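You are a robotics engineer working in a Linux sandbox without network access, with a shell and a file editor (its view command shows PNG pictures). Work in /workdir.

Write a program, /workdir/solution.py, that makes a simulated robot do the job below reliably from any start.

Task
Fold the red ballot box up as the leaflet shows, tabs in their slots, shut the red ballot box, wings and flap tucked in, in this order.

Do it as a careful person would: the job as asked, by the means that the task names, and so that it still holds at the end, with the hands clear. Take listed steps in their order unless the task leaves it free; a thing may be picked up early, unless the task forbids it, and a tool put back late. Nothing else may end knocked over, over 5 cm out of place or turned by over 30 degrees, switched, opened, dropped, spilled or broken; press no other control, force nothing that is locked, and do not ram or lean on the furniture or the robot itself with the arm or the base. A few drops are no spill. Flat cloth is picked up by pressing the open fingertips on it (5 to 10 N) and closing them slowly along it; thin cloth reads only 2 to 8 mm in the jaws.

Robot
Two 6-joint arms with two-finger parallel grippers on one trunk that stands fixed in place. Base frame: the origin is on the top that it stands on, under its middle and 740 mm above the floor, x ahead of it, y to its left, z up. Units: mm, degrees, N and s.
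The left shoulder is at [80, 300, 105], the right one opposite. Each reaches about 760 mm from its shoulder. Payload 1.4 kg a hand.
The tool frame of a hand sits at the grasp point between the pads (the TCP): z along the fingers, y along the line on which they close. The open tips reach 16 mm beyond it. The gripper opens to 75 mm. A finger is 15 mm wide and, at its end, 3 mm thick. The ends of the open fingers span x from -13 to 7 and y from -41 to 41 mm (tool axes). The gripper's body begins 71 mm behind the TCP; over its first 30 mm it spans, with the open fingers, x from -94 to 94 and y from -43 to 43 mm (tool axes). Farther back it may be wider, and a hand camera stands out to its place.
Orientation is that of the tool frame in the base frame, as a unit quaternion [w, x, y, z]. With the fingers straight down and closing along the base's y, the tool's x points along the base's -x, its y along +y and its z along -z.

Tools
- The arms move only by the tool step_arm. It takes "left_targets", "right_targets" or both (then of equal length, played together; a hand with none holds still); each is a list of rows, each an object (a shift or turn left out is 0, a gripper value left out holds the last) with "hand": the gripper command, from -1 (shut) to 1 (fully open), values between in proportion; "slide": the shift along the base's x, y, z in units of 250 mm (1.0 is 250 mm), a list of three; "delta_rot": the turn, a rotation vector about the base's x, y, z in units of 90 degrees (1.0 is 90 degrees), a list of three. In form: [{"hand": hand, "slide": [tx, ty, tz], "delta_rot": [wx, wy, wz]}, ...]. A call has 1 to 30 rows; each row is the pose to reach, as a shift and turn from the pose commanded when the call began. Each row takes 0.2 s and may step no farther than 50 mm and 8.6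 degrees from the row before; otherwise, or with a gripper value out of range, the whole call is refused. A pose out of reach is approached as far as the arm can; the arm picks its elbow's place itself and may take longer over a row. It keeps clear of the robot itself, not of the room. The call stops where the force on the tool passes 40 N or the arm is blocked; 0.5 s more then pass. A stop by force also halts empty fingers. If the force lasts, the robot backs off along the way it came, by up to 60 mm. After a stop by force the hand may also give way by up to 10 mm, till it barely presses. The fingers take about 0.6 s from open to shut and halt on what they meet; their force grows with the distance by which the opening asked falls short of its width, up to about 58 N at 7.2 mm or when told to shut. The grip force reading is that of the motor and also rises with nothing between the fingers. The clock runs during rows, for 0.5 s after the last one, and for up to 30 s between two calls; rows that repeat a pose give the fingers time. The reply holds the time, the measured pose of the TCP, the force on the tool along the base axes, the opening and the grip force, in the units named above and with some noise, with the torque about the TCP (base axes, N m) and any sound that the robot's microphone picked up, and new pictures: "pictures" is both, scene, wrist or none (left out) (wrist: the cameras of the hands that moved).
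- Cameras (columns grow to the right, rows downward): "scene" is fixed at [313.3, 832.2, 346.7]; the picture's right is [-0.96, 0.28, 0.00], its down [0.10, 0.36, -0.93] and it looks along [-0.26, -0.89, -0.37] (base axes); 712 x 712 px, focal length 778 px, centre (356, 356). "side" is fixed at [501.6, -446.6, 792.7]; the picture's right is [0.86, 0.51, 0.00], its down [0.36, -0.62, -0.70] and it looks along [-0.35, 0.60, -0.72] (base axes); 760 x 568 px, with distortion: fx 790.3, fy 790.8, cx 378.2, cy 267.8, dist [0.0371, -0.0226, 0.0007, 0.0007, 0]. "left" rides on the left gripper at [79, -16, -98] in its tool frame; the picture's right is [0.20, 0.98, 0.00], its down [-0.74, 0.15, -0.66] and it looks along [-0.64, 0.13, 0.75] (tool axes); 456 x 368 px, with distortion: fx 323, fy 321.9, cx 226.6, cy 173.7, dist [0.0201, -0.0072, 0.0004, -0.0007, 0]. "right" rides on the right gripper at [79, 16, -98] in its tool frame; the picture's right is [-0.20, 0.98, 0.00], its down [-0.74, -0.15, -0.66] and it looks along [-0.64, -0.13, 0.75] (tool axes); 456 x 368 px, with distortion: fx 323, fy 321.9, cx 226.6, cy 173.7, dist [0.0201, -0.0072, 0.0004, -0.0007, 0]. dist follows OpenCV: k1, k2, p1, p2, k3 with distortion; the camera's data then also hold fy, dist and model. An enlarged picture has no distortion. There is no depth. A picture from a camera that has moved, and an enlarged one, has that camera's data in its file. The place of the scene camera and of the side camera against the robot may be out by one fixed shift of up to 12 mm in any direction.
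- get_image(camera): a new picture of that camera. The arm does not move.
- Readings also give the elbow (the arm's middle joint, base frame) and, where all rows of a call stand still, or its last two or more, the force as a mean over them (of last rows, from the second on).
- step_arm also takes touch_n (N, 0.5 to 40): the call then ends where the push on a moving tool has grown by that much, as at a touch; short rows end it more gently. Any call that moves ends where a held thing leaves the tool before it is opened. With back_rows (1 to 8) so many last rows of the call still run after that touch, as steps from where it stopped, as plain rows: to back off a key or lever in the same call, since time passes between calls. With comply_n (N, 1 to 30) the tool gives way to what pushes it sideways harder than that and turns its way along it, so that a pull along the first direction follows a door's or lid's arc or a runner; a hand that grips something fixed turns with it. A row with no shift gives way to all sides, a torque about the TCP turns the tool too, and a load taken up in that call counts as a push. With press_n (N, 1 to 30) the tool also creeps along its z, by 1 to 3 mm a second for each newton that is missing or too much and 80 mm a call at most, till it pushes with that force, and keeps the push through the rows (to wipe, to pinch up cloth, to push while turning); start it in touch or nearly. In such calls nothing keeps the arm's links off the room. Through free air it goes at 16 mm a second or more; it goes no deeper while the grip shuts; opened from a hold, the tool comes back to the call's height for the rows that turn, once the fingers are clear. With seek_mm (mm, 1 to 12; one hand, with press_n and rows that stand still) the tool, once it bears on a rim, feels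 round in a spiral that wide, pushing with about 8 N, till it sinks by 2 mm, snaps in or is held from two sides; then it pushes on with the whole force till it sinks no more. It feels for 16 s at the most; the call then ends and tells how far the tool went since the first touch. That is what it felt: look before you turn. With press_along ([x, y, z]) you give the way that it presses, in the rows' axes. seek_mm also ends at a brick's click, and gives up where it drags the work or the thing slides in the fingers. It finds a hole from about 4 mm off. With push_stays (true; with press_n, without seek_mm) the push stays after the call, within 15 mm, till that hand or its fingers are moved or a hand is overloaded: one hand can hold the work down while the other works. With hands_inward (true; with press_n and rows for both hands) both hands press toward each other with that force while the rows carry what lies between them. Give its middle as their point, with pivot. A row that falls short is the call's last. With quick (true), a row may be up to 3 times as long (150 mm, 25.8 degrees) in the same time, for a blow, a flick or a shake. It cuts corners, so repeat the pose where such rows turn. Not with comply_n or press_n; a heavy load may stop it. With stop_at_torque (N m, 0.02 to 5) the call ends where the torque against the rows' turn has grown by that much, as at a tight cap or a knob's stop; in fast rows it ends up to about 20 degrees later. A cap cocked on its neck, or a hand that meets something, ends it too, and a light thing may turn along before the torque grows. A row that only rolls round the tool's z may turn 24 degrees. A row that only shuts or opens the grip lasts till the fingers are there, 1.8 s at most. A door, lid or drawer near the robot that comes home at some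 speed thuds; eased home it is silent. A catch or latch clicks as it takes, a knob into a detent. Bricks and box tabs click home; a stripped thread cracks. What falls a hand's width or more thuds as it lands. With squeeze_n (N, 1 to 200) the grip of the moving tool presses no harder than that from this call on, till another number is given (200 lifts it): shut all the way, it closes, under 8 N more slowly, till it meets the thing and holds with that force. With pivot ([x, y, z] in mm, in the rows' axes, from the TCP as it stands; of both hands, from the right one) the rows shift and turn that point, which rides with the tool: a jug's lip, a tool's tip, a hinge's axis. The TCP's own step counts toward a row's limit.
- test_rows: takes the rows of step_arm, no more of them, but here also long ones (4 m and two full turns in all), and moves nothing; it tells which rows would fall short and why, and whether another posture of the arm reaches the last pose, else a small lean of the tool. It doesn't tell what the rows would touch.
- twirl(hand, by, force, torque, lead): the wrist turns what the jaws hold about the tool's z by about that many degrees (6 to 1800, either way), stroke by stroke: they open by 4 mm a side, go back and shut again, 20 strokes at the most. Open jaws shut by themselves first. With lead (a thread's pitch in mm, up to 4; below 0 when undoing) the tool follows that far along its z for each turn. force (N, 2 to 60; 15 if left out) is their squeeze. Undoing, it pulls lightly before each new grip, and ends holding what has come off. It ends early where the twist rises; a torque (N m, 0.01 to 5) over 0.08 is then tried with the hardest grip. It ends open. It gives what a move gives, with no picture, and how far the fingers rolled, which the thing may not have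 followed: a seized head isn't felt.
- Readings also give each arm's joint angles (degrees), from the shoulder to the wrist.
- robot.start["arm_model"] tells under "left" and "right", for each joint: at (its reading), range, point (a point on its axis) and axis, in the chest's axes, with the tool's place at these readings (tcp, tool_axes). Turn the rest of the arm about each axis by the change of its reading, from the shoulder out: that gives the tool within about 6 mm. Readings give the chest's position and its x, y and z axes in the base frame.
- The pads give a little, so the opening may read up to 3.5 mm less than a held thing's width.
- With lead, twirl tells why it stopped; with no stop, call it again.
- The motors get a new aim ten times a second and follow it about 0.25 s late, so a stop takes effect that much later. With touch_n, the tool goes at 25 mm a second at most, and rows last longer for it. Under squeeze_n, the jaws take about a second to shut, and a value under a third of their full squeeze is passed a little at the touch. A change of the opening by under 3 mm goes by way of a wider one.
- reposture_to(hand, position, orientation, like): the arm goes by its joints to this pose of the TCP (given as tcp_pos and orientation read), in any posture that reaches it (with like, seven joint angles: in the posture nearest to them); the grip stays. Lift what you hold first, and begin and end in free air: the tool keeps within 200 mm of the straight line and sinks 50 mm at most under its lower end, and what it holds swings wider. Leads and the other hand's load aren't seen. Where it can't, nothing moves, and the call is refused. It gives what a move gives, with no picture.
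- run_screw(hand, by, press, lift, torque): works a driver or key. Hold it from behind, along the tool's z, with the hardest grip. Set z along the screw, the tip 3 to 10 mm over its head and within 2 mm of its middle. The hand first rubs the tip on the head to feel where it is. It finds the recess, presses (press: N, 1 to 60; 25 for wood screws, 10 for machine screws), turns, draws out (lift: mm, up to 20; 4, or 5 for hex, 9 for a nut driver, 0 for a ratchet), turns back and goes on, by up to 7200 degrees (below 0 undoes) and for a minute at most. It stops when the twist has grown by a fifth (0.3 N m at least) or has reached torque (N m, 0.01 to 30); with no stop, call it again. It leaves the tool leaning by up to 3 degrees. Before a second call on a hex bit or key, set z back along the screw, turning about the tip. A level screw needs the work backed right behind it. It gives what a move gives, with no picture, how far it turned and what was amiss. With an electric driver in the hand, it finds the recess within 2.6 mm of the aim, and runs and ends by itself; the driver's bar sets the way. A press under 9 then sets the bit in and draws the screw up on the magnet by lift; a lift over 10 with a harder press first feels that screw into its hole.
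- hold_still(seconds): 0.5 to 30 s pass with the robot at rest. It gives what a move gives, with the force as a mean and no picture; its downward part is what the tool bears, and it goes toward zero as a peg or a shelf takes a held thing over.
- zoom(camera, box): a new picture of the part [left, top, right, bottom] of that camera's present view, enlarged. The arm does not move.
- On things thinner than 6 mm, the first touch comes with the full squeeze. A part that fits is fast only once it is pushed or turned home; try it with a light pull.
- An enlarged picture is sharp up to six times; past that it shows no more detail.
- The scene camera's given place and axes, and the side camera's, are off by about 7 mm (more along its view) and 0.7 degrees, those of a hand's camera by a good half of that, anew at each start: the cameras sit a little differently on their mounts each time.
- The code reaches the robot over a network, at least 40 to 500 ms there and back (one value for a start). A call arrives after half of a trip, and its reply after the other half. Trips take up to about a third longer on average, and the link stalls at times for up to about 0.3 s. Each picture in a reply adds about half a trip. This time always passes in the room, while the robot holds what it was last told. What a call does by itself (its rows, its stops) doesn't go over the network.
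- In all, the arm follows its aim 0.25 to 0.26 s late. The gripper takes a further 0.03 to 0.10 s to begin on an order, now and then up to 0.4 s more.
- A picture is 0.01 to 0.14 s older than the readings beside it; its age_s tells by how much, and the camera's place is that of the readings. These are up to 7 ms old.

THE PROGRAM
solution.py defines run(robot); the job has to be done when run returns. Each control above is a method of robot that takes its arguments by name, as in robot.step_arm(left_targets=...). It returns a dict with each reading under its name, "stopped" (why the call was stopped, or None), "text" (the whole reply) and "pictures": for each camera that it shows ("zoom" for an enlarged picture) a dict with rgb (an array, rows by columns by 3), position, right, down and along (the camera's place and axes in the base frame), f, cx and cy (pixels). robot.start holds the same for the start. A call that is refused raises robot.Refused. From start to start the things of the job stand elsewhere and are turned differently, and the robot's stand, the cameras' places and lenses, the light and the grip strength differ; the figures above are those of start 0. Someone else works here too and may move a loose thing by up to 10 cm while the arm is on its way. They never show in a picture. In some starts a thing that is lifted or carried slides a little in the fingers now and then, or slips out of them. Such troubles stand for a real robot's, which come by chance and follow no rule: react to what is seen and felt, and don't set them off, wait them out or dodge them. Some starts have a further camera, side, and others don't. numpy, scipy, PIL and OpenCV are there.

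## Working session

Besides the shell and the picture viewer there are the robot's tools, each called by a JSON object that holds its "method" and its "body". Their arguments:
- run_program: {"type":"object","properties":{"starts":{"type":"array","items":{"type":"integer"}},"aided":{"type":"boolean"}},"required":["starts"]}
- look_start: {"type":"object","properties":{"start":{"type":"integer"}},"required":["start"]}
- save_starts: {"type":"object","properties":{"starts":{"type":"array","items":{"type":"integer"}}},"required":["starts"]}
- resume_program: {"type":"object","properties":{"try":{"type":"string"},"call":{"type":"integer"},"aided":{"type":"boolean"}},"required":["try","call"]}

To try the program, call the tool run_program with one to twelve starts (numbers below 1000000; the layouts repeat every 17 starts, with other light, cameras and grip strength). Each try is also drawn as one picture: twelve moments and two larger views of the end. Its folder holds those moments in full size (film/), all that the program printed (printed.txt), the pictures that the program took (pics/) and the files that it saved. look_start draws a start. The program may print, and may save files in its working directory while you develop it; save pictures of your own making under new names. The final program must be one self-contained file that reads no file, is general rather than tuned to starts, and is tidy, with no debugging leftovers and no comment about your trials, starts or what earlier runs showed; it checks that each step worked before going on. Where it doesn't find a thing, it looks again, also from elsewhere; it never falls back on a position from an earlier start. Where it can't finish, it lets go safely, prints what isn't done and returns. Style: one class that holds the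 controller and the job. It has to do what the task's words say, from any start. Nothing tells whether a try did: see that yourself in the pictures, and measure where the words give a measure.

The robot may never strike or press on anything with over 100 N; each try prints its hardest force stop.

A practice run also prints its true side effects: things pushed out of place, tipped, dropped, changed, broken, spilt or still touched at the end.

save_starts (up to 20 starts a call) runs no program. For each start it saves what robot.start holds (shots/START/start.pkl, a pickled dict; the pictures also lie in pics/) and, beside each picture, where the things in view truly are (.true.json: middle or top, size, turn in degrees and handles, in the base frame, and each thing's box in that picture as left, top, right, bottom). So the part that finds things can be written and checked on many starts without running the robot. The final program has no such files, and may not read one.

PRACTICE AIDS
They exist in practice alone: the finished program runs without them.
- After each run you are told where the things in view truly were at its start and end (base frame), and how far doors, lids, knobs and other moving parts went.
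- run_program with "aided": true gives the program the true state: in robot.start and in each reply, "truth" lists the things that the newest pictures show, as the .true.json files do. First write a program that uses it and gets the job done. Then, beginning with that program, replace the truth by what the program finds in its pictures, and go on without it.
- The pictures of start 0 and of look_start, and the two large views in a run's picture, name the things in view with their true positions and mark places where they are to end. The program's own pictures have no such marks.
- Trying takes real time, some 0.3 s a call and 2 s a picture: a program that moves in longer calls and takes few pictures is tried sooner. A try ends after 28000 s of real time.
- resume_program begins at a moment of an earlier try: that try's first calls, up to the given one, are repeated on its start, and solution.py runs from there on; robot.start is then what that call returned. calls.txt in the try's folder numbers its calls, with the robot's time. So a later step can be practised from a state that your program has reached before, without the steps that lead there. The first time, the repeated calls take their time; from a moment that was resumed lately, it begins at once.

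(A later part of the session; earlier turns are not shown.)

```bash
cd /workdir && cat dev/a_geo.py
```

```text
import re
from itertools import product
from types import SimpleNamespace

import cv2
import numpy as np
from scipy.spatial import ConvexHull
from scipy.spatial.distance import cdist
from scipy.spatial.transform import Rotation

# ---------------------------------------------------------------- rotations

def turn(x=0.0, y=0.0, z=0.0):
    """Rotation matrix of a rotation vector in degrees."""
    size = (x * x + y * y + z * z) ** 0.5
    if size < 1e-9:
        return np.eye(3)
    k = np.array([[0, -z, y], [z, 0, -x], [-y, x, 0]]) / size
    return np.eye(3) + np.sin(np.radians(size)) * k + (1 - np.cos(np.radians(size))) * k @ k


def turn_of(matrix):
    return Rotation.from_matrix(matrix).as_rotvec(degrees=True)


def unit(v):
    v = np.asarray(v, float)
    return v / np.linalg.norm(v)


def axes(z, x):
    """Axes with the given z, and x as near to the given one as can be."""
    z = unit(z)
    x = unit(x - z * (z @ x))
    return np.column_stack([x, np.cross(z, x), z])


def sind(a):
    return np.sin(np.radians(a))


def cosd(a):
    return np.cos(np.radians(a))

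# ---------------------------------------------------------------- the arms
# A tool pose is (place of the middle of the fingertips, axes).

HANDS = ("left", "right")
SIGN = {"left": 1, "right": -1}
OTHER = {"left": "right", "right": "left"}
SHOULDER = {h: np.array([60.0, 300.0 * SIGN[h], 105.0]) for h in HANDS}
LOW = np.array([-148, -88, 2, -88, 2, -118.0])
HIGH = np.array([173, 118, 175, 88, 178, 118.0])
DOWN = np.diag([-1.0, 1.0, -1.0])
TIP = 16.0                                                  # fingertips beyond the TCP
GIVE = np.degrees(1 / np.array([80, 80, 80, 10, 10, 10.0]))  # servo, degrees per N m
FLEX = np.array([0.09, 0.09, 0.08, 0.9, 1.3, 0.9])           # behind the motors, degrees per N m


def chain(hand, q):
    """Tool pose, a point on each joint's axis, and those axes."""
    s = SIGN[hand]
    r = turn(z=-s * q[0])
    p1 = SHOULDER[hand] + 20 * r[:, 0]
    side = r[:, 1]
    p2 = p1 + r @ turn(y=q[1]) @ [0, 0, 264]
    p3 = p2 + r @ turn(y=q[1] + q[2] - 90) @ [245, 0, 60]
    r = r @ turn(y=q[1] + q[2] + q[3] - 180)
    p4, ahead = p3 - 73.9 * r[:, 2], r[:, 0]
    r = r @ turn(x=s * (q[4] - 90)) @ turn(z=s * q[5])
    return ((p4 + r @ [-44, 0, -166.4 - TIP], r @ DOWN), np.array([SHOULDER[hand], p1, p2, p3, p4, p4]),
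            np.array([[0, 0, -s], side, side, side, s * ahead, s * r[:, 2]]))


def joints_for(hand, pose):
    """Joint angles for a tool pose; out of reach, those of the stretched arm."""
    s, (p, r) = SIGN[hand], pose
    wrist = p - (166.4 + TIP) * r[:, 2] - 44 * r[:, 0] - SHOULDER[hand]
    azimuth = np.degrees(np.arctan2(wrist[1], wrist[0]))
    m = turn(z=-azimuth) @ r @ DOWN
    pitch, yaw, roll = np.degrees([np.arctan2(m[0, 2], m[2, 2]), -np.arcsin(np.clip(m[1, 2], -1, 1)),
                                   np.arctan2(m[1, 0], m[1, 1])])
    out, up = np.hypot(*wrist[:2]) - 20 + 73.9 * sind(pitch), wrist[2] + 73.9 * cosd(pitch)
    fore = np.hypot(245, 60)
    bend = np.arccos(np.clip((out ** 2 + up ** 2 - 264 ** 2 - fore ** 2) / (2 * 264 * fore), -1, 1))
    shoulder = np.degrees(np.arctan2(out, up) - np.arctan2(fore * np.sin(bend), 264 + fore * np.cos(bend)))
    elbow = np.degrees(bend + np.arctan2(60, 245))
    return np.array([-s * azimuth, shoulder, elbow, (pitch - shoulder - elbow) % 360 - 180, 90 + s * yaw, s * roll])


def joint_room(q):
    return min((q - LOW).min(), (HIGH - q).min(), q[2] - 20)


def torques(hand, q, force, at=(0, 0, 0)):
    """Joint torques (N m) of a force at a point of the tool."""
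    (p, r), points, lines = chain(hand, q)
    return (np.cross(p + r @ at - points, force) * lines).sum(1) / 1000


def sag(hand, q):
    """How far the arm's own weight bends each joint."""
    (p, r), pts, lines = chain(hand, q)
    where = np.array([(pts[1] + pts[2]) / 2, (pts[2] + pts[3]) / 2,
                      (pts[3] + pts[4]) / 2 + 30 * SIGN[hand] * lines[4], pts[4] + 20 * r[:, 2],
                      p + r @ [-40, 0, -116]])
    weight = 9.81 * np.array([1.47, 0.98, 0.47, 0.4, 0.55])
    load = np.zeros(6)
    for j in range(1, 6):
        lever = weight[j - 1:] @ (where[j - 1:] - pts[j])
        load[j] = (lever[0] * lines[j, 1] - lever[1] * lines[j, 0]) / 1000
    return FLEX * load


def true_pose(hand, q, error, bent=None):
    """Where the tool is at motor angles q; error: stand shift, stand turn, joint offsets."""
    p, r = chain(hand, q + error[6:12] + (sag(hand, q) if bent is None else bent))[0]
    stand = turn(*error[3:6])
    return SHOULDER[hand] + error[:3] + stand @ (p - SHOULDER[hand]), stand @ r


def motor_angles(hand, pose, error):
    """The inverse of true_pose."""
    stand = turn(*error[3:6]).T
    q = joints_for(hand, (SHOULDER[hand] + stand @ (pose[0] - SHOULDER[hand] - error[:3]), stand @ pose[1]))
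    return q - error[6:12] - sag(hand, q - error[6:12])


def block(xs, ys, zs):
    return np.array([[x, y, z] for x in xs for y in ys for z in zs], float)


# One finger, from its tip back: (z, how far it reaches toward -x, thickness).
FINGER = [(0, -6, 2), (-20, -23, 5.5), (-50, -50, 17), (-68, -88, 26), (-87, -92, 26)]
FINGER_BLOCKS = [np.vstack([block((x, 7), (0, t), (z,)) for z, x, t in pair]) for pair in zip(FINGER, FINGER[1:])]
PALM = block((-94, 12), (-48, 48), (-87, -117))
FINGER_HULLS = [ConvexHull(b).equations for b in FINGER_BLOCKS]
PALM_HULL = ConvexHull(PALM).equations
MAST = [((0, 0, 5), (0, 0, 35), 52), ((0, 0, 50), (0, 0, 85), 38), ((0, 0, 80), (-170, 0, 650), 22)]


def arm_rods(hand, q, error):
    """The arm behind the palm as rods (end, end, radius)."""
    (p, r), pts, lines = chain(hand, q + error[6:12])
    side, ahead, y = lines[1], SIGN[hand] * lines[4], -16 * SIGN[hand]
    knee = pts[2] + turn(*(side * -63)) @ unit(pts[3] - pts[2]) * 60
    rods = [(pts[0] - [0, 0, 100], pts[0], 42), (pts[1] - 15 * side, pts[1] + 15 * side, 46), (pts[1], pts[2], 42),
            (pts[2] - 20 * side, pts[2] + 20 * side, 50), (pts[2], knee, 50), (knee, pts[3], 38),
            (pts[3] - 12 * side, pts[3] + 12 * side, 42), (pts[3], pts[4], 38), (pts[4], pts[4] + 75 * ahead, 40),
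            (p + r @ [-44, 0, -125], pts[4], 32), (p + r @ [-20, 0, -141], p + r @ [80, y, -124], 7),
            (p + r @ [85, y, -121], p + r @ [87, y, -123], 19)]
    stand = turn(*error[3:6])
    return [(*(SHOULDER[hand] + error[:3] + stand @ (e - SHOULDER[hand]) for e in (a, b)), size) for a, b, size in rods]


def balls_of(rods):
    """Rods as rows of (x, y, z, radius)."""
    return np.array([[*(np.array(a) + t * np.subtract(b, a)), size] for a, b, size in rods
                     for t in np.linspace(0, 1, 2 + int(np.linalg.norm(np.subtract(b, a)) / max(size, 15)))])


FINGER_SKIN = np.array([[x, y, -z] for z in (0, 7, 14, 21, 30, 40, 50, 59, 68, 78)
                        for reach, thick in [[np.interp(z, [-f[0] for f in FINGER], [f[k] for f in FINGER]) for k in (1, 2)]]
                        for x in np.linspace(reach, 6.5, 2 + int(-reach / 14)) for y in (0, thick)])
BLADE_SKIN = np.array([[x, y, -z] for z in range(0, 69, 2)
                       for reach, thick in [[np.interp(z, [-f[0] for f in FINGER], [f[k] for f in FINGER]) for k in (1, 2)]]
                       for x in (reach, 6.5) for y in (-thick, thick)])
PALM_SKIN = block(np.linspace(-94, 12, 7), np.linspace(-48, 48, 7), (-87, -117))
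MAST_BALLS = balls_of(MAST)


def hand_skin(pose, opening):
    """Points on fingers and palm as rows of (x, y, z, 0)."""
    finger = FINGER_SKIN + [0, opening / 2, 0]
    points = np.vstack([finger, finger * [1, -1, 1], PALM_SKIN]) @ pose[1].T + pose[0]
    return np.column_stack([points, np.zeros(len(points))])


def gap(a, b):
    """Least distance between two sets of balls."""
    return (cdist(a[:, :3], b[:, :3]) - a[:, 3:] - b[:, 3]).min()


def arm_shape(hand, q, opening, error):
    """Balls that cover an arm: its root, its middle, and its hand."""
    rods = arm_rods(hand, q, error)
    return (balls_of(rods[:3]), balls_of(rods[3:9]),
            np.vstack([hand_skin(true_pose(hand, q, error, 0), opening), balls_of(rods[9:])]))


SWEEP = np.array([6, 6, 5.5, 4.5, 3.5, 1.8])  # about how far the hand goes, mm per degree of each joint


def free_way(start, goal, is_free):
    """Joint angles to pass on a free way from start to goal (two growing trees, then short cuts), or None."""
    random = np.random.default_rng(0)

    def reach(a, b, most=np.inf):
        """How far it is free from a toward b."""
        count = int(np.linalg.norm((b - a) * SWEEP) / 14) + 1
        for k in range(count):
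            if k >= most or not is_free(a + (b - a) * (k + 1) / count):
                return a + (b - a) * k / count
        return b

    def grow(tree, target, most):
        branch = min(tree, key=lambda way: np.linalg.norm((way[-1] - target) * SWEEP))
        end = reach(branch[-1], target, most)
        if not np.array_equal(end, branch[-1]):
            branch = branch + [end]
            tree.append(branch)
        return branch

    trees, way = [[[start]], [[goal]]], [start, goal] if reach(start, goal) is goal else None
    for k in range(0 if way else 600):
        near = start + (goal - start) * random.uniform() + random.normal(size=6) * (140 + k / 2) / SWEEP
        one = grow(trees[k % 2], np.clip(near, LOW + 4, HIGH - 4), 10)
        two = grow(trees[1 - k % 2], one[-1], np.inf)
        if np.array_equal(one[-1], two[-1]):
            way = two + one[-2::-1] if k % 2 else one + two[-2::-1]
            break
    if way is None:
        return None
    short, k = [], 0
    while k < len(way) - 1:
        k = next(j for j in range(len(way) - 1, k, -1) if j == k + 1 or reach(way[k], way[j]) is way[j])
        short.append(way[k])
    return short


def tool_turns(leans):
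    """Tool axes that lean from straight down by these angles, to all sides and with any roll."""
    return [turn(lean * cosd(side), lean * sind(side)) @ turn(z=roll) @ DOWN
            for lean in leans for side in range(0, 360, 30 if lean else 360) for roll in range(0, 360, 45)]


def blade_turns(inward, leans, slants=(0, 20, -20, 40, -40)):
    """Tool axes whose flat side faces a direction, leaning back from it and slanting across it."""
    across = np.cross(inward, (0, 0, 1))
    return [axes(cosd(slant) * (sind(lean) * np.array(inward) - [0, 0, cosd(lean)]) + sind(slant) * across, side * across)
            for lean in leans for slant in slants for side in (1, -1)]


def rod_distance(a0, a1, b0, b1):
    """Distance between segments; the arguments broadcast."""
    u, v, w = a1 - a0, b1 - b0, a0 - b0
    uu, vv, uv, uw, vw = ((m * n).sum(-1) for m, n in ((u, u), (v, v), (u, v), (u, w), (v, w)))
    s = np.clip((uv * vw - vv * uw) / (uu * vv - uv * uv + 1e-9), 0, 1)
    t = np.clip((uv * s + vw) / (vv + 1e-9), 0, 1)
    s = np.clip((uv * t - uw) / (uu + 1e-9), 0, 1)
    return np.linalg.norm(w + s[..., None] * u - t[..., None] * v, axis=-1)

# ---------------------------------------------------------------- the box
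# Box axes: x along the floor, y toward the lid, z up. Panels are given as they lie in the flat blank:
# (parent, point on the crease, direction of the crease, outline).

def both_halves(half):
    return half + [(-x, y) for x, y in half[::-1]]


def make_panels():
    ear = [(95, 59.7), (143, 59.7), (146.5, 63), (146.5, 101.5), (122, 115), (95, 117)]
    wing = [(87, 122), (96, 123), (106, 127.5), (116, 136), (126, 148), (134, 159), (141, 170), (141, 203), (87, 222)]
    flap = [(82.7, 228.7), (82.7, 266), (81.2, 273.7), (76.8, 280.1), (70.4, 284.5), (62.7, 286)]
    panels = {"floor": (None, (0, 0), (1, 0), both_halves([(98.1, -56.5), (98.1, 56.5)])),
              "front": ("floor", (0, -56.5), (-1, 0), both_halves([(95, -119.3), (95, -56.5)])),
              "back": ("floor", (0, 56.5), (1, 0), both_halves([(95, 56.5), (95, 119.6)])),
              "lid": ("back", (0, 119.6), (1, 0), both_halves([(87.5, 119.6), (87.5, 228.7)])),
              "flap": ("lid", (0, 228.7), (1, 0), both_halves(flap))}
    for s, end in ((1, "+"), (-1, "-")):
        for name, parent, crease, outline in (
                ("front ear", "front", 95, [(x, -y) for x, y in ear]), ("back ear", "back", 95, ear),
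                ("outer", "floor", 98.1, [(98.1, -57.8), (161.2, -57.8), (161.2, 57.8), (98.1, 57.8)]),
                ("top", "outer" + end, 161.2, [(161.2, -53.7), (168, -53.7), (168, 53.7), (161.2, 53.7)]),
                ("inner", "top" + end, 168, [(168, -53.7), (228.3, -51), (228.3, 51), (168, 53.7)]),
                ("wing", "lid", 87, wing)):
            panels[name + end] = (parent, (s * crease, 0), (0, -s), [(s * x, y) for x, y in outline])
    return panels


PANELS = make_panels()
NAMES = list(PANELS)
INDEX = {name: i for i, name in enumerate(NAMES)}
HOLES = {"floor": [[(a * 88.8, b * 18), (a * 93.6, b * 18), (a * 93.6, b * 41.5), (a * 88.8, b * 41.5)]
                   for a in (1, -1) for b in (1, -1)],
         "lid": [both_halves([(45, 154.5), (45, 162.5)])],
         "front": [[(10 * cosd(a), 10 * sind(a) - 119.3) for a in range(0, 181, 30)]]}
MOMENT = {"front": 210, "back": 210, "lid": 190, "flap": 180, "outer": 130, "top": 120, "inner": 120, "wing": 110,
          "front ear": 62, "back ear": 62}  # N mm at which a crease yields
MARK = {1: "+", -1: "-"}  # the ends of the box
HALF = 1.5  # half the card's thickness


def sprung(angle):
    """Where a crease comes to rest after a fold to this angle."""
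    return 0.6 * angle - 4


def anticlockwise(outline):
    p = np.array(outline, float)
    q = np.roll(p, -1, 0)
    return p if (p[:, 0] * q[:, 1] - p[:, 1] * q[:, 0]).sum() > 0 else p[::-1]


def half_planes(outline):
    p = anticlockwise(outline)
    e = np.roll(p, -1, 0) - p
    n = np.column_stack([e[:, 1], -e[:, 0]]) / np.linalg.norm(e, axis=1)[:, None]
    return n.T, (n * p).sum(1)


BORDERS = [half_planes(PANELS[name][3]) for name in NAMES]
HOLE_BORDERS = [[half_planes(hole) for hole in HOLES.get(name, [])] for name in NAMES]


def on_panel(i, xy):
    normals, offsets = BORDERS[i]
    inside = (xy @ normals < offsets).all(1)
    for normals, offsets in HOLE_BORDERS[i]:
        inside &= ~(xy @ normals < offsets).all(1)
    return inside


def rim_samples(step):
    """Rows of (panel, x, y, direction x, direction y) along all edges."""
    rows = []
    for i, name in enumerate(NAMES):
        for ring in [anticlockwise(PANELS[name][3])] + [anticlockwise(h)[::-1] for h in HOLES.get(name, [])]:
            for a, b in zip(ring, np.roll(ring, -1, 0)):
                t, count = unit(b - a), max(1, round(np.linalg.norm(b - a) / step))
                for p in a + np.outer((np.arange(count) + 0.5) / count, b - a):
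                    at_tab = abs(p[0]) > 228 and 17 < abs(p[1]) < 43
                    if not at_tab and on_panel(i, (p + [-t[1] / 2, t[0] / 2])[None])[0]:
                        rows.append([i, *p, *t])
    return np.array(rows)


RIM = rim_samples(4)
# The state of the box: x, y, z, yaw, tilt about its x and y, then the angle of every crease.
STATE = {name: i for i, name in enumerate(["x", "y", "z", "yaw", "tilt x", "tilt y"] + NAMES[1:])}


def panel_frames(state):
    """For each panel the turn and shift that take the flat blank to the base frame."""
    r, p = np.empty((len(NAMES), 3, 3)), np.empty((len(NAMES), 3))
    r[0], p[0] = turn(z=state[3]) @ turn(state[4], state[5]), state[:3] + [0, 0, HALF]
    for i, name in enumerate(NAMES[1:], 1):
        parent, (x, y), (dx, dy), _ = PANELS[name]
        j, fold = INDEX[parent], turn(dx * state[5 + i], dy * state[5 + i])
        r[i], p[i] = r[j] @ fold, p[j] + r[j] @ ([x, y, 0] - fold @ [x, y, 0])
    return r, p


def first_hit(frames, origin, rays):
    """How far along each ray the card is met; infinite where it is not."""
    nearest = np.full(len(rays), np.inf)
    for i, (r, p) in enumerate(zip(*frames)):
        o, d = (origin - p) @ r, rays @ r
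        t = (np.sign(o[2]) * HALF - o[2]) / np.where(abs(d[:, 2]) < 1e-9, 1e-9, d[:, 2])
        met = (t > 0) & (t < nearest) & on_panel(i, o[:2] + t[:, None] * d[:, :2])
        nearest[met] = t[met]
    return nearest


def card_distance(frames, points, names=NAMES):
    """Distance of each point from the named panels."""
    nearest = np.full(len(points), np.inf)
    for i in map(INDEX.get, names):
        flat = (points - frames[1][i]) @ frames[0][i]
        beside = (flat[:, :2] @ BORDERS[i][0] - BORDERS[i][1]).max(1)
        nearest = np.minimum(nearest, np.hypot(beside.clip(0), (abs(flat[:, 2]) - HALF).clip(0)))
    return nearest
```

```bash
cd /workdir && cat dev/b_vis.py dev/devkit.py dev/off.py mk v
```

```text
# ---------------------------------------------------------------- pictures
# A camera pose is (place, axes with the columns right, down, along).

RED = 0.2  # share of red above which a pixel is card


def make_view(picture, camera):
    image = cv2.GaussianBlur(picture["rgb"].astype(np.float32), (0, 0), 0.7)
    excess = image[..., 0] - (image[..., 1] + image[..., 2]) / 2
    u, _, v = np.linalg.svd(np.array([picture["right"], picture["down"], picture["along"]], float).T)
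    return SimpleNamespace(
        camera=camera, rgb=picture["rgb"], excess=excess, red=excess / (image.sum(2) + 12),
        given=(np.array(picture["position"], float), u @ v), size=np.array(excess.shape[::-1]),
        focal=np.array([picture["f"], picture.get("fy", picture["f"])]),
        centre=np.array([picture["cx"], picture["cy"]]) - 0.5, lens=picture.get("dist"), rods=[], hands=[])


def project(view, pose, points):
    local = (points - pose[0]) @ pose[1]
    x, y = (np.clip(local[..., k] / np.maximum(local[..., 2], 1e-3), -1.6, 1.6) for k in (0, 1))
    if view.lens is not None:
        k1, k2, p1, p2 = view.lens[:4]
        rr = x * x + y * y
        grow = 1 + k1 * rr + k2 * rr * rr
        x, y = (x * grow + 2 * p1 * x * y + p2 * (rr + 2 * x * x), y * grow + p1 * (rr + 2 * y * y) + 2 * p2 * x * y)
    return np.stack([x, y], -1) * view.focal + view.centre


def sample(image, pixels):
    return cv2.remap(image, pixels[..., 0].astype(np.float32), pixels[..., 1].astype(np.float32),
                     cv2.INTER_LINEAR, borderMode=cv2.BORDER_REPLICATE)


def in_picture(view, pixels, margin=3):
    return ((pixels > margin) & (pixels < view.size - 1 - margin)).all(-1)


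def behind_robot(view, origin, points):
    """Which points the robot hides from a camera at origin."""
    hidden = np.zeros(len(points), bool)
    for a, b, size in view.rods:
        hidden |= rod_distance(origin, points, np.asarray(a, float), np.asarray(b, float)) < size
    for (p, r), opening, margin in view.hands:
        o, d = (origin - p) @ r, (points - origin) @ r
        parts = [(PALM_HULL, o, d)] + [(hull, o * [1, s, 1] - [0, opening / 2, 0], d * [1, s, 1])
                                       for hull in FINGER_HULLS for s in (1, -1)]
        for hull, start, rays in parts:
            slope = rays @ hull[:, :3].T
            t = -(hull[:, :3] @ start + hull[:, 3] - margin) / np.where(abs(slope) < 1e-9, 1e-9, slope)
            hidden |= np.where(slope < 0, t, 0).max(1).clip(0) < np.where(slope >= 0, t, 1).min(1).clip(None, 1)
    return hidden


def silhouette(view, pose, frames, rim=RIM):
    """Visible samples of the card's outline: panel, flat point, pixel, outward normal."""
    r, p = frames
    panel, origin = rim[:, 0].astype(int), pose[0]
    facing = np.sign(((origin - p) * r[:, :, 2]).sum(1))[panel]
    flat = np.column_stack([rim[:, 1:3], HALF * facing])
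    points = np.einsum("nij,nj->ni", r[panel], flat) + p[panel]
    pixels, rays = project(view, pose, points), points - origin
    far = np.linalg.norm(rays, axis=1)
    keep = in_picture(view, pixels) & (rays @ pose[1][:, 2] > 20) & (abs((rays * r[panel, :, 2]).sum(1)) > 0.06 * far)
    rim, panel, facing, flat, points, pixels, rays, far = (
        a[keep] for a in (rim, panel, facing, flat, points, pixels, rays, far))
    outward = np.cross(rays, np.einsum("nij,nj->ni", r[panel, :, :2], rim[:, 3:5])) * facing[:, None]
    outward /= np.linalg.norm(outward, axis=1)[:, None] + 1e-9
    normals = project(view, pose, points + outward) - pixels
    normals /= np.linalg.norm(normals, axis=1)[:, None] + 1e-9
    keep = np.isinf(first_hit(frames, origin, rays + outward * (2.5 * np.maximum(1, far / view.focal[0]))[:, None]))
    keep[keep] = first_hit(frames, origin, (rays - 0.3 * outward)[keep]) > 1 - 6 / far[keep]
    keep[keep] = ~behind_robot(view, origin, points[keep])
    return panel[keep], flat[keep], pixels[keep], normals[keep]


def match_edges(view, pose, frames, reach):
    """Pairs the outline with steps from red to not red within reach pixels."""
    panel, flat, pixels, normals = silhouette(view, pose, frames)
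    found, offset = np.zeros(len(panel), bool), np.zeros(len(panel))
    if len(panel):
        t = np.arange(-reach - 3, reach + 3.01, 0.5)
        line = pixels[:, None] + normals[:, None] * t[None, :, None]
        excess, red, seen, t = sample(view.excess, line), sample(view.red, line), in_picture(view, line, 0), t[6:-6]
        step = excess[:, 4:-8] - excess[:, 8:-4]
        crossing = (red[:, :-12] > RED) & (red[:, 12:] < RED) & seen[:, :-12] & seen[:, 12:]
        score = np.where(crossing, step * np.exp(-0.5 * (t / reach) ** 2), 0)
        row, best = np.arange(len(panel)), score.argmax(1).clip(1, len(t) - 2)
        a, b, c = (step[row, best + k] for k in (-1, 0, 1))
        offset = t[best] + np.clip(0.25 * (a - c) / np.minimum(a - 2 * b + c, -1e-6), -0.5, 0.5)
        found = score[row, best] > 4
    return SimpleNamespace(panel=panel[found], flat=flat[found], normals=normals[found], sought=panel,
                           pixels=(pixels + normals * offset[:, None])[found])


def edge_errors(view, pose, frames, match):
    points = np.einsum("nij,nj->ni", frames[0][match.panel], match.flat) + frames[1][match.panel]
    return ((project(view, pose, points) - match.pixels) * match.normals).sum(1)


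def fit_edges(views, model, x, prior, spread, reaches, extra=None, before=None):
    """Robust least squares of x; model(x) gives (camera pose, panel frames) for each view."""
    x, free = np.array(x, float), np.flatnonzero(spread > 0)
    for reach in reaches:
        if before:
            before(x)
        matches = [match_edges(v, *m, reach) for v, m in zip(views, model(x))]

        def errors(y):
            return np.concatenate([edge_errors(v, *m, e) for v, m, e in zip(views, model(y), matches)]
                                  + [extra(y) if extra else []])

        base, count = errors(x), sum(len(m.panel) for m in matches)
        slope = np.column_stack([(errors(x + 0.02 * np.eye(len(x))[k]) - base) / 0.02 for k in free])
        change = np.zeros(len(free))
        for _ in range(6):
            weight = 0.4 / (1 + ((base + slope @ change) / max(1.0, reach / 3)) ** 2) ** 2
            weight[count:] = 1
            info = slope.T @ (slope * weight[:, None]) + np.diag(spread[free] ** -2.0)
            change = -np.linalg.solve(info, slope.T @ (weight * base) + (x - prior)[free] / spread[free] ** 2)
        x[free] += change
    doubt = np.zeros(len(x))
    doubt[free] = np.sqrt(np.diag(np.linalg.inv(info)))
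    left = np.split((base + slope @ change)[:count], np.cumsum([len(m.panel) for m in matches])[:-1])
    return SimpleNamespace(x=x, doubt=doubt, matches=matches, agree=[abs(e) < 2 for e in left],
                           share=[(abs(e) < 2).sum() / max(1, len(m.sought)) for e, m in zip(left, matches)])


def picture_shift(view, pose, frames, span):
    """The shift in the picture that lays the outline best on the rim of the red."""
    _, _, pixels, normals = silhouette(view, pose, frames)
    if not len(pixels):
        return np.zeros(2)
    card = cv2.GaussianBlur((view.red > RED).astype(np.float32), (0, 0), 3)
    steps = np.arange(-span, span + 1, 3)
    shifts = np.stack(np.meshgrid(steps, steps), -1).reshape(-1, 1, 2)
    score = (sample(card, pixels - 5 * normals + shifts) - sample(card, pixels + 5 * normals + shifts)).mean(1)
    return shifts[score.argmax(), 0]


def search_blank(views, poses, cell=4.0):
    """Place and yaw of the flat blank on the table, and how well it fits there."""
    xs, ys = np.arange(-500, 900, cell), np.arange(-800, 800, cell)
    points = np.stack([*np.meshgrid(xs, ys), np.full((len(ys), len(xs)), 2 * HALF)], -1)
    votes = np.zeros(points.shape[:2], np.float32)
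    for view, pose in zip(views, poses):
        pixels = project(view, pose, points)
        red, seen = sample(view.red, pixels) > RED, in_picture(view, pixels) & ((points - pose[0]) @ pose[1][:, 2] > 50)
        seen[seen & ~red] = ~behind_robot(view, pose[0], points[seen & ~red])
        votes += seen * np.where(red, 1, -1)
    votes, half, best = votes.clip(-1, 1), int(330 / cell), (-np.inf, None)
    for yaw in range(0, 360, 3):
        shape = np.zeros((2 * half + 1,) * 2, np.float32)
        for _, _, _, outline in PANELS.values():
            cv2.fillConvexPoly(shape, np.int32(16 * (np.array(outline) @ turn(z=yaw)[:2, :2].T / cell + half)), 1,
                               shift=4)
        score = cv2.matchTemplate(votes, (2 * shape - cv2.dilate(shape, np.ones((9, 9)))) / shape.sum(), cv2.TM_CCORR)
        row, column = np.unravel_index(score.argmax(), score.shape)
        if score.max() > best[0]:
            best = (float(score.max()), (xs[column + half], ys[row + half], yaw))
    return best


def finger_apex(view, guess, up):
    """Pixel of a dark fingertip in front of the red card, near a guess; None if it is not clear."""
    steps = np.arange(-26, 26, 0.25)
    across = np.array([-up[1], up[0]])
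    patch = sample(view.excess, guess - steps[:, None, None] * up + steps[None, :, None] * across)
    dark = (patch < 0.5 * np.percentile(patch, 70)).astype(np.uint8)
    _, labels = cv2.connectedComponents(dark)
    if not 0.03 < dark.mean() < 0.45 or not labels[-1].any():
        return None
    rows, columns = np.nonzero(labels == np.bincount(labels[-1][labels[-1] > 0]).argmax())
    end = columns[rows < rows.min() + 14]
    if rows.min() == 0 or np.ptp(end) > 70:
        return None
    return guess - steps[rows.min()] * up + (steps[0] + 0.25 * end.mean()) * across


import pickle, base64, zlib, time, traceback
from PIL import Image
np.set_printoptions(precision=1, suppress=True, linewidth=200)
TN={'front wall':'front','back wall':'back','lid':'lid','tuck flap':'flap'}
for w,e in (('right','+'),('left','-')):
    TN.update({w+' front ear':'front ear'+e,w+' back ear':'back ear'+e,w+' outer wall':'outer'+e,w+' wall top':'top'+e,w+' inner wall':'inner'+e,w+' lid wing':'wing'+e})
def short(n): return {'front':'F','back':'B','lid':'L','flap':'P'}.get(n) or (''.join(w[0] for w in n.split())+n[-1])
def ints(v): return '['+','.join(f'{x:.0f}' for x in v)+']'
OFFLINE=False
class Dev(BallotBoxJob):
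    def __init__(s,robot):
        s.n=0;s.truth={};s.t0=time.time();s.fresh=set()
        if STATE_BLOB:
            s.__dict__.update(pickle.loads(zlib.decompress(base64.b64decode(STATE_BLOB))));s.robot=robot;s.t0=time.time();s.verbose=0;s.__dict__.setdefault('clicks',0)
        else: super().__init__(robot)
        s.note(robot.start)
    def note(s,r):
        if r.get('truth'): s.fresh=set()
        for x in r.get('truth') or []:
            if x['name'].startswith('red ballot box'): s.truth[TN.get(x['name'][15:],x['name'][15:])]=x;s.fresh.add(TN.get(x['name'][15:],''))
    def call(s,control,**a):
        s.n+=1;r=super().call(control,**a);s.note(r)
        extra=[l for l in r['text'].split('\n') if not l.startswith(('chest','taken','t:','left_','right_')) and 'times;' not in l and 'joints allow' not in l]
        if extra: print('TEXT',s.n,extra)
        return r
    def drive(s,ways,*a,**k):
        for h,w in ways.items():
            for q,g in w:
                if joint_room(q)<1: print('LIMIT',s.n+1,h,ints(q));break
        return super().drive(ways,*a,**k)
    def true_state(s):
        t=s.truth;x=s.box.copy()
        for n in NAMES[1:]:
            if n in t: x[STATE[n]]=t[n]['now']
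        x[:2]=t['']['centre'][:2];x[3]=t['']['yaw']
        if 'outer+' in s.fresh and 'outer-' in s.fresh:
            u=np.array(t['outer+']['pivot'])-t['outer-']['pivot'];x[3]=np.degrees(np.arctan2(u[1],u[0]))
        return x
    def gauge(s):
        "offset between my frame and the truth"
        t=s.true_state();s.dyaw=s.box[3]-t[3];s.dpos=s.box[:3]-turn(z=s.dyaw)@t[:3]
    def cheat(s):
        t=s.true_state();t[:3]=turn(z=s.dyaw)@t[:3]+s.dpos;t[3]+=s.dyaw;s.box=t
    def show(s,tag,hands=HANDS):
        t=s.true_state() if s.truth else s.box
        a=' '.join(f"{short(n)}={t[STATE[n]]:.0f}"+('' if n in s.fresh else '?') for n in NAMES[1:] if abs(t[STATE[n]])>1.5)
        b=s.truth.get('',{})
        print(f"{tag}#{s.n}",' '.join(f"{h[0].upper()}{ints(s.tip(h))}f{ints(s.force(h))}g{s.opening(h):.0f}" for h in hands),ints(b.get('centre',s.box[:2])),f"{t[3]:.0f}/{b.get('tilt',0)}",a if a!=getattr(s,'last_a',0) else '');s.last_a=a
    def keep(s,name,view,state=None,overlay=True):
        im=view.rgb.copy()
        if overlay:
            for u in silhouette(view,s.camera_pose(view),panel_frames(s.box if state is None else state))[2]: cv2.circle(im,tuple(np.round(u).astype(int).tolist()),1,(0,255,255),-1)
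        Image.fromarray(im).save(f'v{s.n:03d}_{name}_{view.camera}.jpg',quality=88)
    def snap(s,name,*cams,overlay=False):
        for c in cams or s.fixed: s.keep(name,s.picture(c),overlay=overlay)
    def check(s,name):
        d={k:v for k,v in s.__dict__.items() if k!='robot'};d['reading']={k:v for k,v in s.reading.items() if k!='pictures'}
        for k in('eye','fixed'): d[k]={c:SimpleNamespace(**{a:b for a,b in v.__dict__.items() if a not in('rgb','excess','red')}) for c,v in d[k].items()}
        pickle.dump(d,open(f'ck_{name}.pkl','wb'));print('CHECK',name,'call',s.n,'t',s.reading['t'],'real',round(time.time()-s.t0))
    def roomiest(s,hand,ways,other=None,*a,**k):
        t=time.time();w=super().roomiest(hand,ways,other,*a,**k);o=s.shape(OTHER[hand]) if other is None else other
        R=np.array([[3*joint_room(q),*s.rooms(hand,q,a.grip or 0,panel_frames(a.state),o,a.touch)] for a in w for q in [motor_angles(hand,a.pose,s.error[hand])]])
        r=turn(z=-w[-1].state[3])@w[-1].pose[1]
        if s.verbose or OFFLINE or R.min()<10: print(' plan',hand,ints(R.min(0)),'z',ints(100*r[:,2]),'x',ints(100*r[:,0]),'q',ints(s.command(hand,w[-1])),f'{time.time()-t:.1f}s')
        return w
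    def look(s,*a,**k):
        s.snap('look');s.cheat();s.show('look',())
    verbose=0
    def trace(s,hand,aim,lack,offset):
        if s.verbose:
            if s.verbose>1: s.snap('t',s.cam)
            s.show(f' lack{ints(lack)}off{ints(offset)}',[hand])
    cam='side'
    def audit(s,hand,aims,tag=''):
        "clearances of aims: joints, root, mast, other arm, table, card"
        other=s.shape(OTHER[hand]);fr=panel_frames(s.box);g=s.grip[hand]
        for a in aims:
            g=g if a.grip is None else a.grip
            q=motor_angles(hand,a.pose,s.error[hand]);print(tag,ints(s.command(hand,a)),ints(s.rooms(hand,q,g,fr,other)))
    def close(s,name,cam,point,mm=30):
        "zoomed picture round a point given in box axes"
        if cam in HANDS:
            p,r=s.pose(cam);place,look=s.mount[cam];e=s.error[cam];pose=(p+r@(place+e[12:15]),r@look@turn(*e[15:]));v=s.eye[cam]
        else: v=s.fixed[cam];pose=s.camera_pose(v)
        w=s.to_base(np.asarray(point,float));u=project(v,pose,w);h=v.size/v.size[0]*mm*v.focal[0]/np.linalg.norm(w-pose[0]);u=np.clip(u,h,v.size-h)
        r=s.call('zoom',camera=cam,box=[int(x) for x in(*(u-h),*(u+h))])
        im=(255*(r['pictures']['zoom']['rgb']/255.)**.6).astype(np.uint8);Image.fromarray(im).save(f'v{s.n:03d}_{name}_{cam}.jpg',quality=88)
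    def point(s,hand,at):
        p,r=s.pose(hand);return s.to_box(p+r@at)
    def setup(s):
        print('found',s.find_blank(),s.box[:4])
        for h in HANDS: s.take_over(h)
        fit=s.calibrate();print('share',np.round(fit.share,2).tolist(),'apex',fit.apex);print(s.box[:4],{k:v for k,v in s.error.items()})
        if s.truth: s.gauge();print('gauge',s.dpos,s.dyaw)
        s.check('cal')
"offline run of the built solution.py on an ideal robot (needs a checkpoint blob)"
import sys,numpy as np
G={};exec(open('/workdir/solution.py').read(),G)
from scipy.spatial.transform import Rotation
D=G['Dev'];G['OFFLINE']=True
def call(s,control,**a):
    s.n+=1;r=dict(s.reading);r.update(text='',stopped=None)
    for h in G['HANDS']:
        p,R=s.sent[h]
        if getattr(s,'want',{}).get(h) is not None:
            pose,load=s.want[h];q=G['motor_angles'](h,pose,s.error[h])+G['FLEX']*G['torques'](h,G['motor_angles'](h,pose,s.error[h]),*load);p,R=G['chain'](h,q)[0]
        r[h+'_tcp_pos']=p-16*R[:,2];r[h+'_orientation']=np.roll(Rotation.from_matrix(R).as_quat(),1);r[h+'_gripper_width']=max(s.grip[h],2.5)
    s.reading=r;return r
D.call=call;D.force=lambda s,h:np.array([0,0,9.]);D.close=D.snap=D.show=D.look=D.cheat=D.check=lambda *a,**k:None
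old,oldt=D.move,D.travel
def move(s,*a,**k):
    s.want=getattr(s,'want',{})
    for h in G['HANDS']:
        if h in k: w=k[h][-1] if isinstance(k[h],list) else k[h];s.want[h]=(w.pose,w.load)
    old(s,*a,**k)
def travel(s,h,*a,**k):
    s.want=getattr(s,'want',{});s.want[h]=None;oldt(s,h,*a,**k)
D.move=move;D.travel=travel
def edge(s,h): s.edge=300
D.find_table_edge=edge
class R: start={}
G['run'](R())
#!/usr/bin/env python3
"mk [checkpoint.pkl]: dev build of solution.py from dev/*.py + dev/exp.py"
import sys,base64,zlib,pickle,glob
import numpy
blob='None'
if len(sys.argv)>1:
    f=sorted(glob.glob(f'/workdir/runs/{sys.argv[1]}*/ck_{sys.argv[2]}.pkl'))[-1];b=open(f,'rb').read();blob=repr(base64.b64encode(zlib.compress(b)).decode());print(f,'call',pickle.loads(b)['n'])
src=''.join(open(f'/workdir/dev/{n}.py').read() for n in('a_geo','b_vis','c_ctl','d_job','devkit','exp'))
open('/workdir/solution.py','w').write(src+'\nSTATE_BLOB='+blob+'\n');compile(src,'solution.py','exec')
#!/usr/bin/env python3
"v COLS WIDTH [regex] [rundir-glob]: montage of the newest run's saved views"
import sys,glob,re,os
sys.path.insert(0,'/workdir/dev')
from mont import mont
d=sorted(glob.glob('/workdir/runs/'+(sys.argv[4] if len(sys.argv)>4 else '*')))[-1]
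f=[x for x in sorted(glob.glob(d+'/v*.png')+glob.glob(d+'/v*.jpg')) if re.search(sys.argv[3] if len(sys.argv)>3 else '.',os.path.basename(x))]
if os.path.exists('/workdir/pics/m.png'): os.remove('/workdir/pics/m.png')
print(d,len(f));mont(f,cols=int(sys.argv[1]),w=int(sys.argv[2]))
```

{"method": "resume_program", "body": {"try": "037_start11", "call": 253, "aided": true}}

```text
start 11: the program crashed; ended at 562 s after 66 calls; force stops 0; side effects: ballot box front is still touched; picture: runs/038_start11/film.png
truly, at the start (base frame, mm): red ballot box middle [186.0, 17.0, 2.0], turned 80.0 degrees; red ballot box right inner wall middle [223.0, 212.0, 2.0], turned to 0.0 degrees (shut 90.0, open 0.0); red ballot box right front ear middle [293.0, 119.0, 2.0], turned to -0.0 degrees (shut 90.0, open 0.0); red ballot box right wall top middle [216.0, 179.0, 2.0], turned to 0.0 degrees (shut 90.0, open 0.0); red ballot box left front ear middle [250.0, -117.0, 2.0], turned to -0.0 degrees (shut 90.0, open 0.0); red ballot box right outer wall middle [210.0, 144.0, 2.0], turned to -0.0 degrees (shut 90.0, open 0.0); red ballot box left inner wall middle [150.0, -179.0, 2.0], turned to 0.0 degrees (shut 90.0, open 0.0); red ballot box left wall top middle [157.0, -146.0, 2.0], turned to 0.0 degrees (shut 90.0, open 0.0); red ballot box left outer wall middle [163.0, -111.0, 2.0], turned to -0.0 degrees (shut 90.0, open 0.0); red ballot box right back ear middle [123.0, 150.0, 2.0], turned to -0.0 degrees (shut 90.0, open 0.0); red ballot box front wall middle [273.0, 1.0, 2.0], turned to 0.0 degrees (shut 90.0, open 0.0); red ballot box left back ear middle [80.0, -86.0, 2.0], turned to 0.0 degrees (shut 90.0, open 0.0); red ballot box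 right lid wing middle [34.0, 157.0, 2.0], turned to 0.0 degrees (shut 90.0, open 0.0); red ballot box back wall middle [100.0, 32.0, 2.0], turned to -0.0 degrees (shut 90.0, open 0.0)
truly, at the end (base frame, mm): red ballot box middle [237.0, 25.0, 2.0], turned -72.0 degrees; red ballot box front wall middle [182.0, 7.0, 33.0], turned to 88.9 degrees (shut 90.0, open 0.0); red ballot box left front ear middle [176.0, 105.0, 32.0], turned to 89.5 degrees (shut 90.0, open 0.0); red ballot box left inner wall middle [208.0, 111.0, 34.0], turned to 94.0 degrees (shut 90.0, open 0.0); red ballot box left outer wall middle [206.0, 118.0, 33.0], turned to 89.6 degrees (shut 90.0, open 0.0); red ballot box left wall top middle [207.0, 115.0, 65.0], turned to 85.3 degrees (shut 90.0, open 0.0); red ballot box right inner wall middle [298.0, -163.0, 13.0], turned to -1.2 degrees (shut 90.0, open 0.0); red ballot box left back ear middle [240.0, 126.0, 34.0], turned to 89.5 degrees (shut 90.0, open 0.0); red ballot box right wall top middle [288.0, -132.0, 3.0], turned to 18.9 degrees (shut 90.0, open 0.0); red ballot box back wall middle [293.0, 43.0, 33.0], turned to 84.4 degrees (shut 90.0, open 0.0); red ballot box right outer wall middle [277.0, -99.0, 2.0], turned to 0.0 degrees (shut 90.0, open 0.0); red ballot box right lid wing middle [340.0, -57.0, 119.0], turned to -1.0 degrees (shut 90.0, open 0.0); red ballot box right front ear middle [237.0, -86.0, 32.0], turned to 65.6 degrees (shut 90.0, open 0.0); red ballot box right back ear middle [300.0, -58.0, 34.0], turned to 83.1 degrees (shut 90.0, open 0.0); red ballot box lid middle [305.0, 47.0, 119.0], turned to -4.4 degrees (shut 90.0, open 0.0); red ballot box left lid wing middle [270.0, 152.0, 119.0], turned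 to 1.2 degrees (shut 90.0, open 0.0)
truly, parts that move: red ballot box right inner wall turns from 90 (shut) to 0 (open) degrees: 0 at the start, -1.2 to 13.5 on the way, -1.2 at the end; red ballot box right front ear turns from 90 (shut) to 0 (open) degrees: -0 at the start, -1.8 to 145.2 on the way, 65.6 at the end; red ballot box right wall top turns from 90 (shut) to 0 (open) degrees: 0 at the start, 0 to 35.8 on the way, 18.9 at the end; red ballot box left front ear turns from 90 (shut) to 0 (open) degrees: -0 at the start, -0 to 90.1 on the way, 89.5 at the end; red ballot box right outer wall turns from 90 (shut) to 0 (open) degrees: -0 at the start, -0 to 9.9 on the way, 0 at the end; red ballot box left inner wall turns from 90 (shut) to 0 (open) degrees: 0 at the start, 0 to 100.7 on the way, 94 at the end; red ballot box left wall top turns from 90 (shut) to 0 (open) degrees: 0 at the start, 0 to 98.4 on the way, 85.3 at the end; red ballot box left outer wall turns from 90 (shut) to 0 (open) degrees: -0 at the start, -0 to 90.4 on the way, 89.6 at the end
TEXT 254 ['stopped in row 9 (left hand): the held thing left the tool; the commanded pose is now the measured one']
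TEXT 255 ['heard: click, click']
seat#255 L[-97,-21,16]f[1,1,2]g11 [236,-29,2] -108/0 F=89 B=85 L=-3 fe+=-2 be+=-10 fe-=90 be-=90 o-=90 t-=85 i-=95
look#259  [236,-29,2] -108/0 F=89 B=85 L=-3 fe+=-2 be+=-10 fe-=90 be-=90 o-=90 t-=85 i-=94
CHECK roll call 259 t 464.9 real 27
look#269  [239,29,2] -71/0 F=90? B=84 L=-4 fe+=-2 be+=-10 fe-=90 be-=90 o-=90 t-=85 i-=94
look#279  [238,23,2] -72/0 F=90 B=84 L=-4 fe+=-2 be+=-10 fe-=90 be-=90 o-=90 t-=85 i-=94
ear#290 L[-37,-57,24]f[-1,1,4]g2 R[67,-28,23]f[1,1,2]g0 [238,23,2] -71/0 F=90 B=84 L=-4 fe+=145 be+=-10 fe-=90 be-=90 o-=90 t-=85 i-=94
ear#301 L[-37,-59,24]f[1,1,5]g2 R[64,34,24]f[0,-0,-1]g0 [235,21,2] -73/0 F=90 B=84 L=-4 fe+=65 be+=153 fe-=90 be-=90 o-=90 t-=85 i-=94
look#304  [235,21,2] -73/0 F=90 B=84 L=-4 fe+=65 be+=83 fe-=90 be-=90 o-=90 t-=85 i-=94
CHECK ears2 call 304 t 539.8 real 181
tilt#307 L[-44,-58,30]f[1,-0,0]g2 R[234,17,54]f[-0,-0,1]g0 [233,23,14] -73/7 
side#316 L[-39,-55,24]f[-0,1,4]g2 R[99,-0,109]f[1,1,-0]g0 [237,25,2] -72/0 F=89 B=84 L=-4 fe+=66 be+=83 t+=19 fe-=90 be-=90 o-=90 t-=85 i-=94
look#319  [237,25,2] -72/0 
CHECK side2 call 319 t 560.7 real 224
Traceback (most recent call last):
  File "solution.py", line 1458, in run
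    s.roll_side('right',1);s.check('roll2')
    ~~~~~~~~~~~^^^^^^^^^^^
  File "solution.py", line 1232, in roll_side
    way = self.roomiest(hand, self.roll_ways(end), enough=18)
  File "solution.py", line 1413, in roomiest
    t=time.time();w=super().roomiest(hand,ways,other,*a,**k);o=s.shape(OTHER[hand]) if other is None else other
                    ~~~~~~~~~~~~~~~~^^^^^^^^^^^^^^^^^^^^^^^^
  File "solution.py", line 749, in roomiest
    raise Unfinished(f"the {hand} hand has no room to work")
<run_path>.Unfinished: the right hand has no room to work
```

```bash
cd /workdir && ls runs/038_start11/ && ./v 4 480 'tilt|side_|v31|v30' && cat runs/038_start11/calls.txt | tail -22 | cut -c1-220
```

```text
calls.txt
ck_ears2.pkl
ck_roll.pkl
ck_side2.pkl
film
film.png
pics
printed.txt
solution.py
v258_look_scene.jpg
v259_look_side.jpg
v268_look_scene.jpg
v269_look_side.jpg
v278_look_scene.jpg
v279_look_side.jpg
v290_ear_side.jpg
v301_ear_side.jpg
v303_look_scene.jpg
v304_look_side.jpg
v307_tilt_side.jpg
v316_side_side.jpg
v318_look_scene.jpg
v319_look_side.jpg
/workdir/runs/038_start11 7
298 534.2 s step_arm
299 535.5 s step_arm
300 537.1 s step_arm
301 537.5 s zoom
302 539.8 s step_arm
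303 540.1 s zoom
304 540.8 s zoom
305 543.6 s step_arm
306 545.4 s step_arm
307 545.8 s zoom
308 547.5 s step_arm
309 549.0 s step_arm
310 550.3 s step_arm
311 551.6 s step_arm
312 553.3 s step_arm
313 554.8 s step_arm
314 556.3 s step_arm
315 557.8 s step_arm
316 558.2 s zoom
317 560.7 s step_arm
318 561.1 s zoom
319 561.7 s zoom
```

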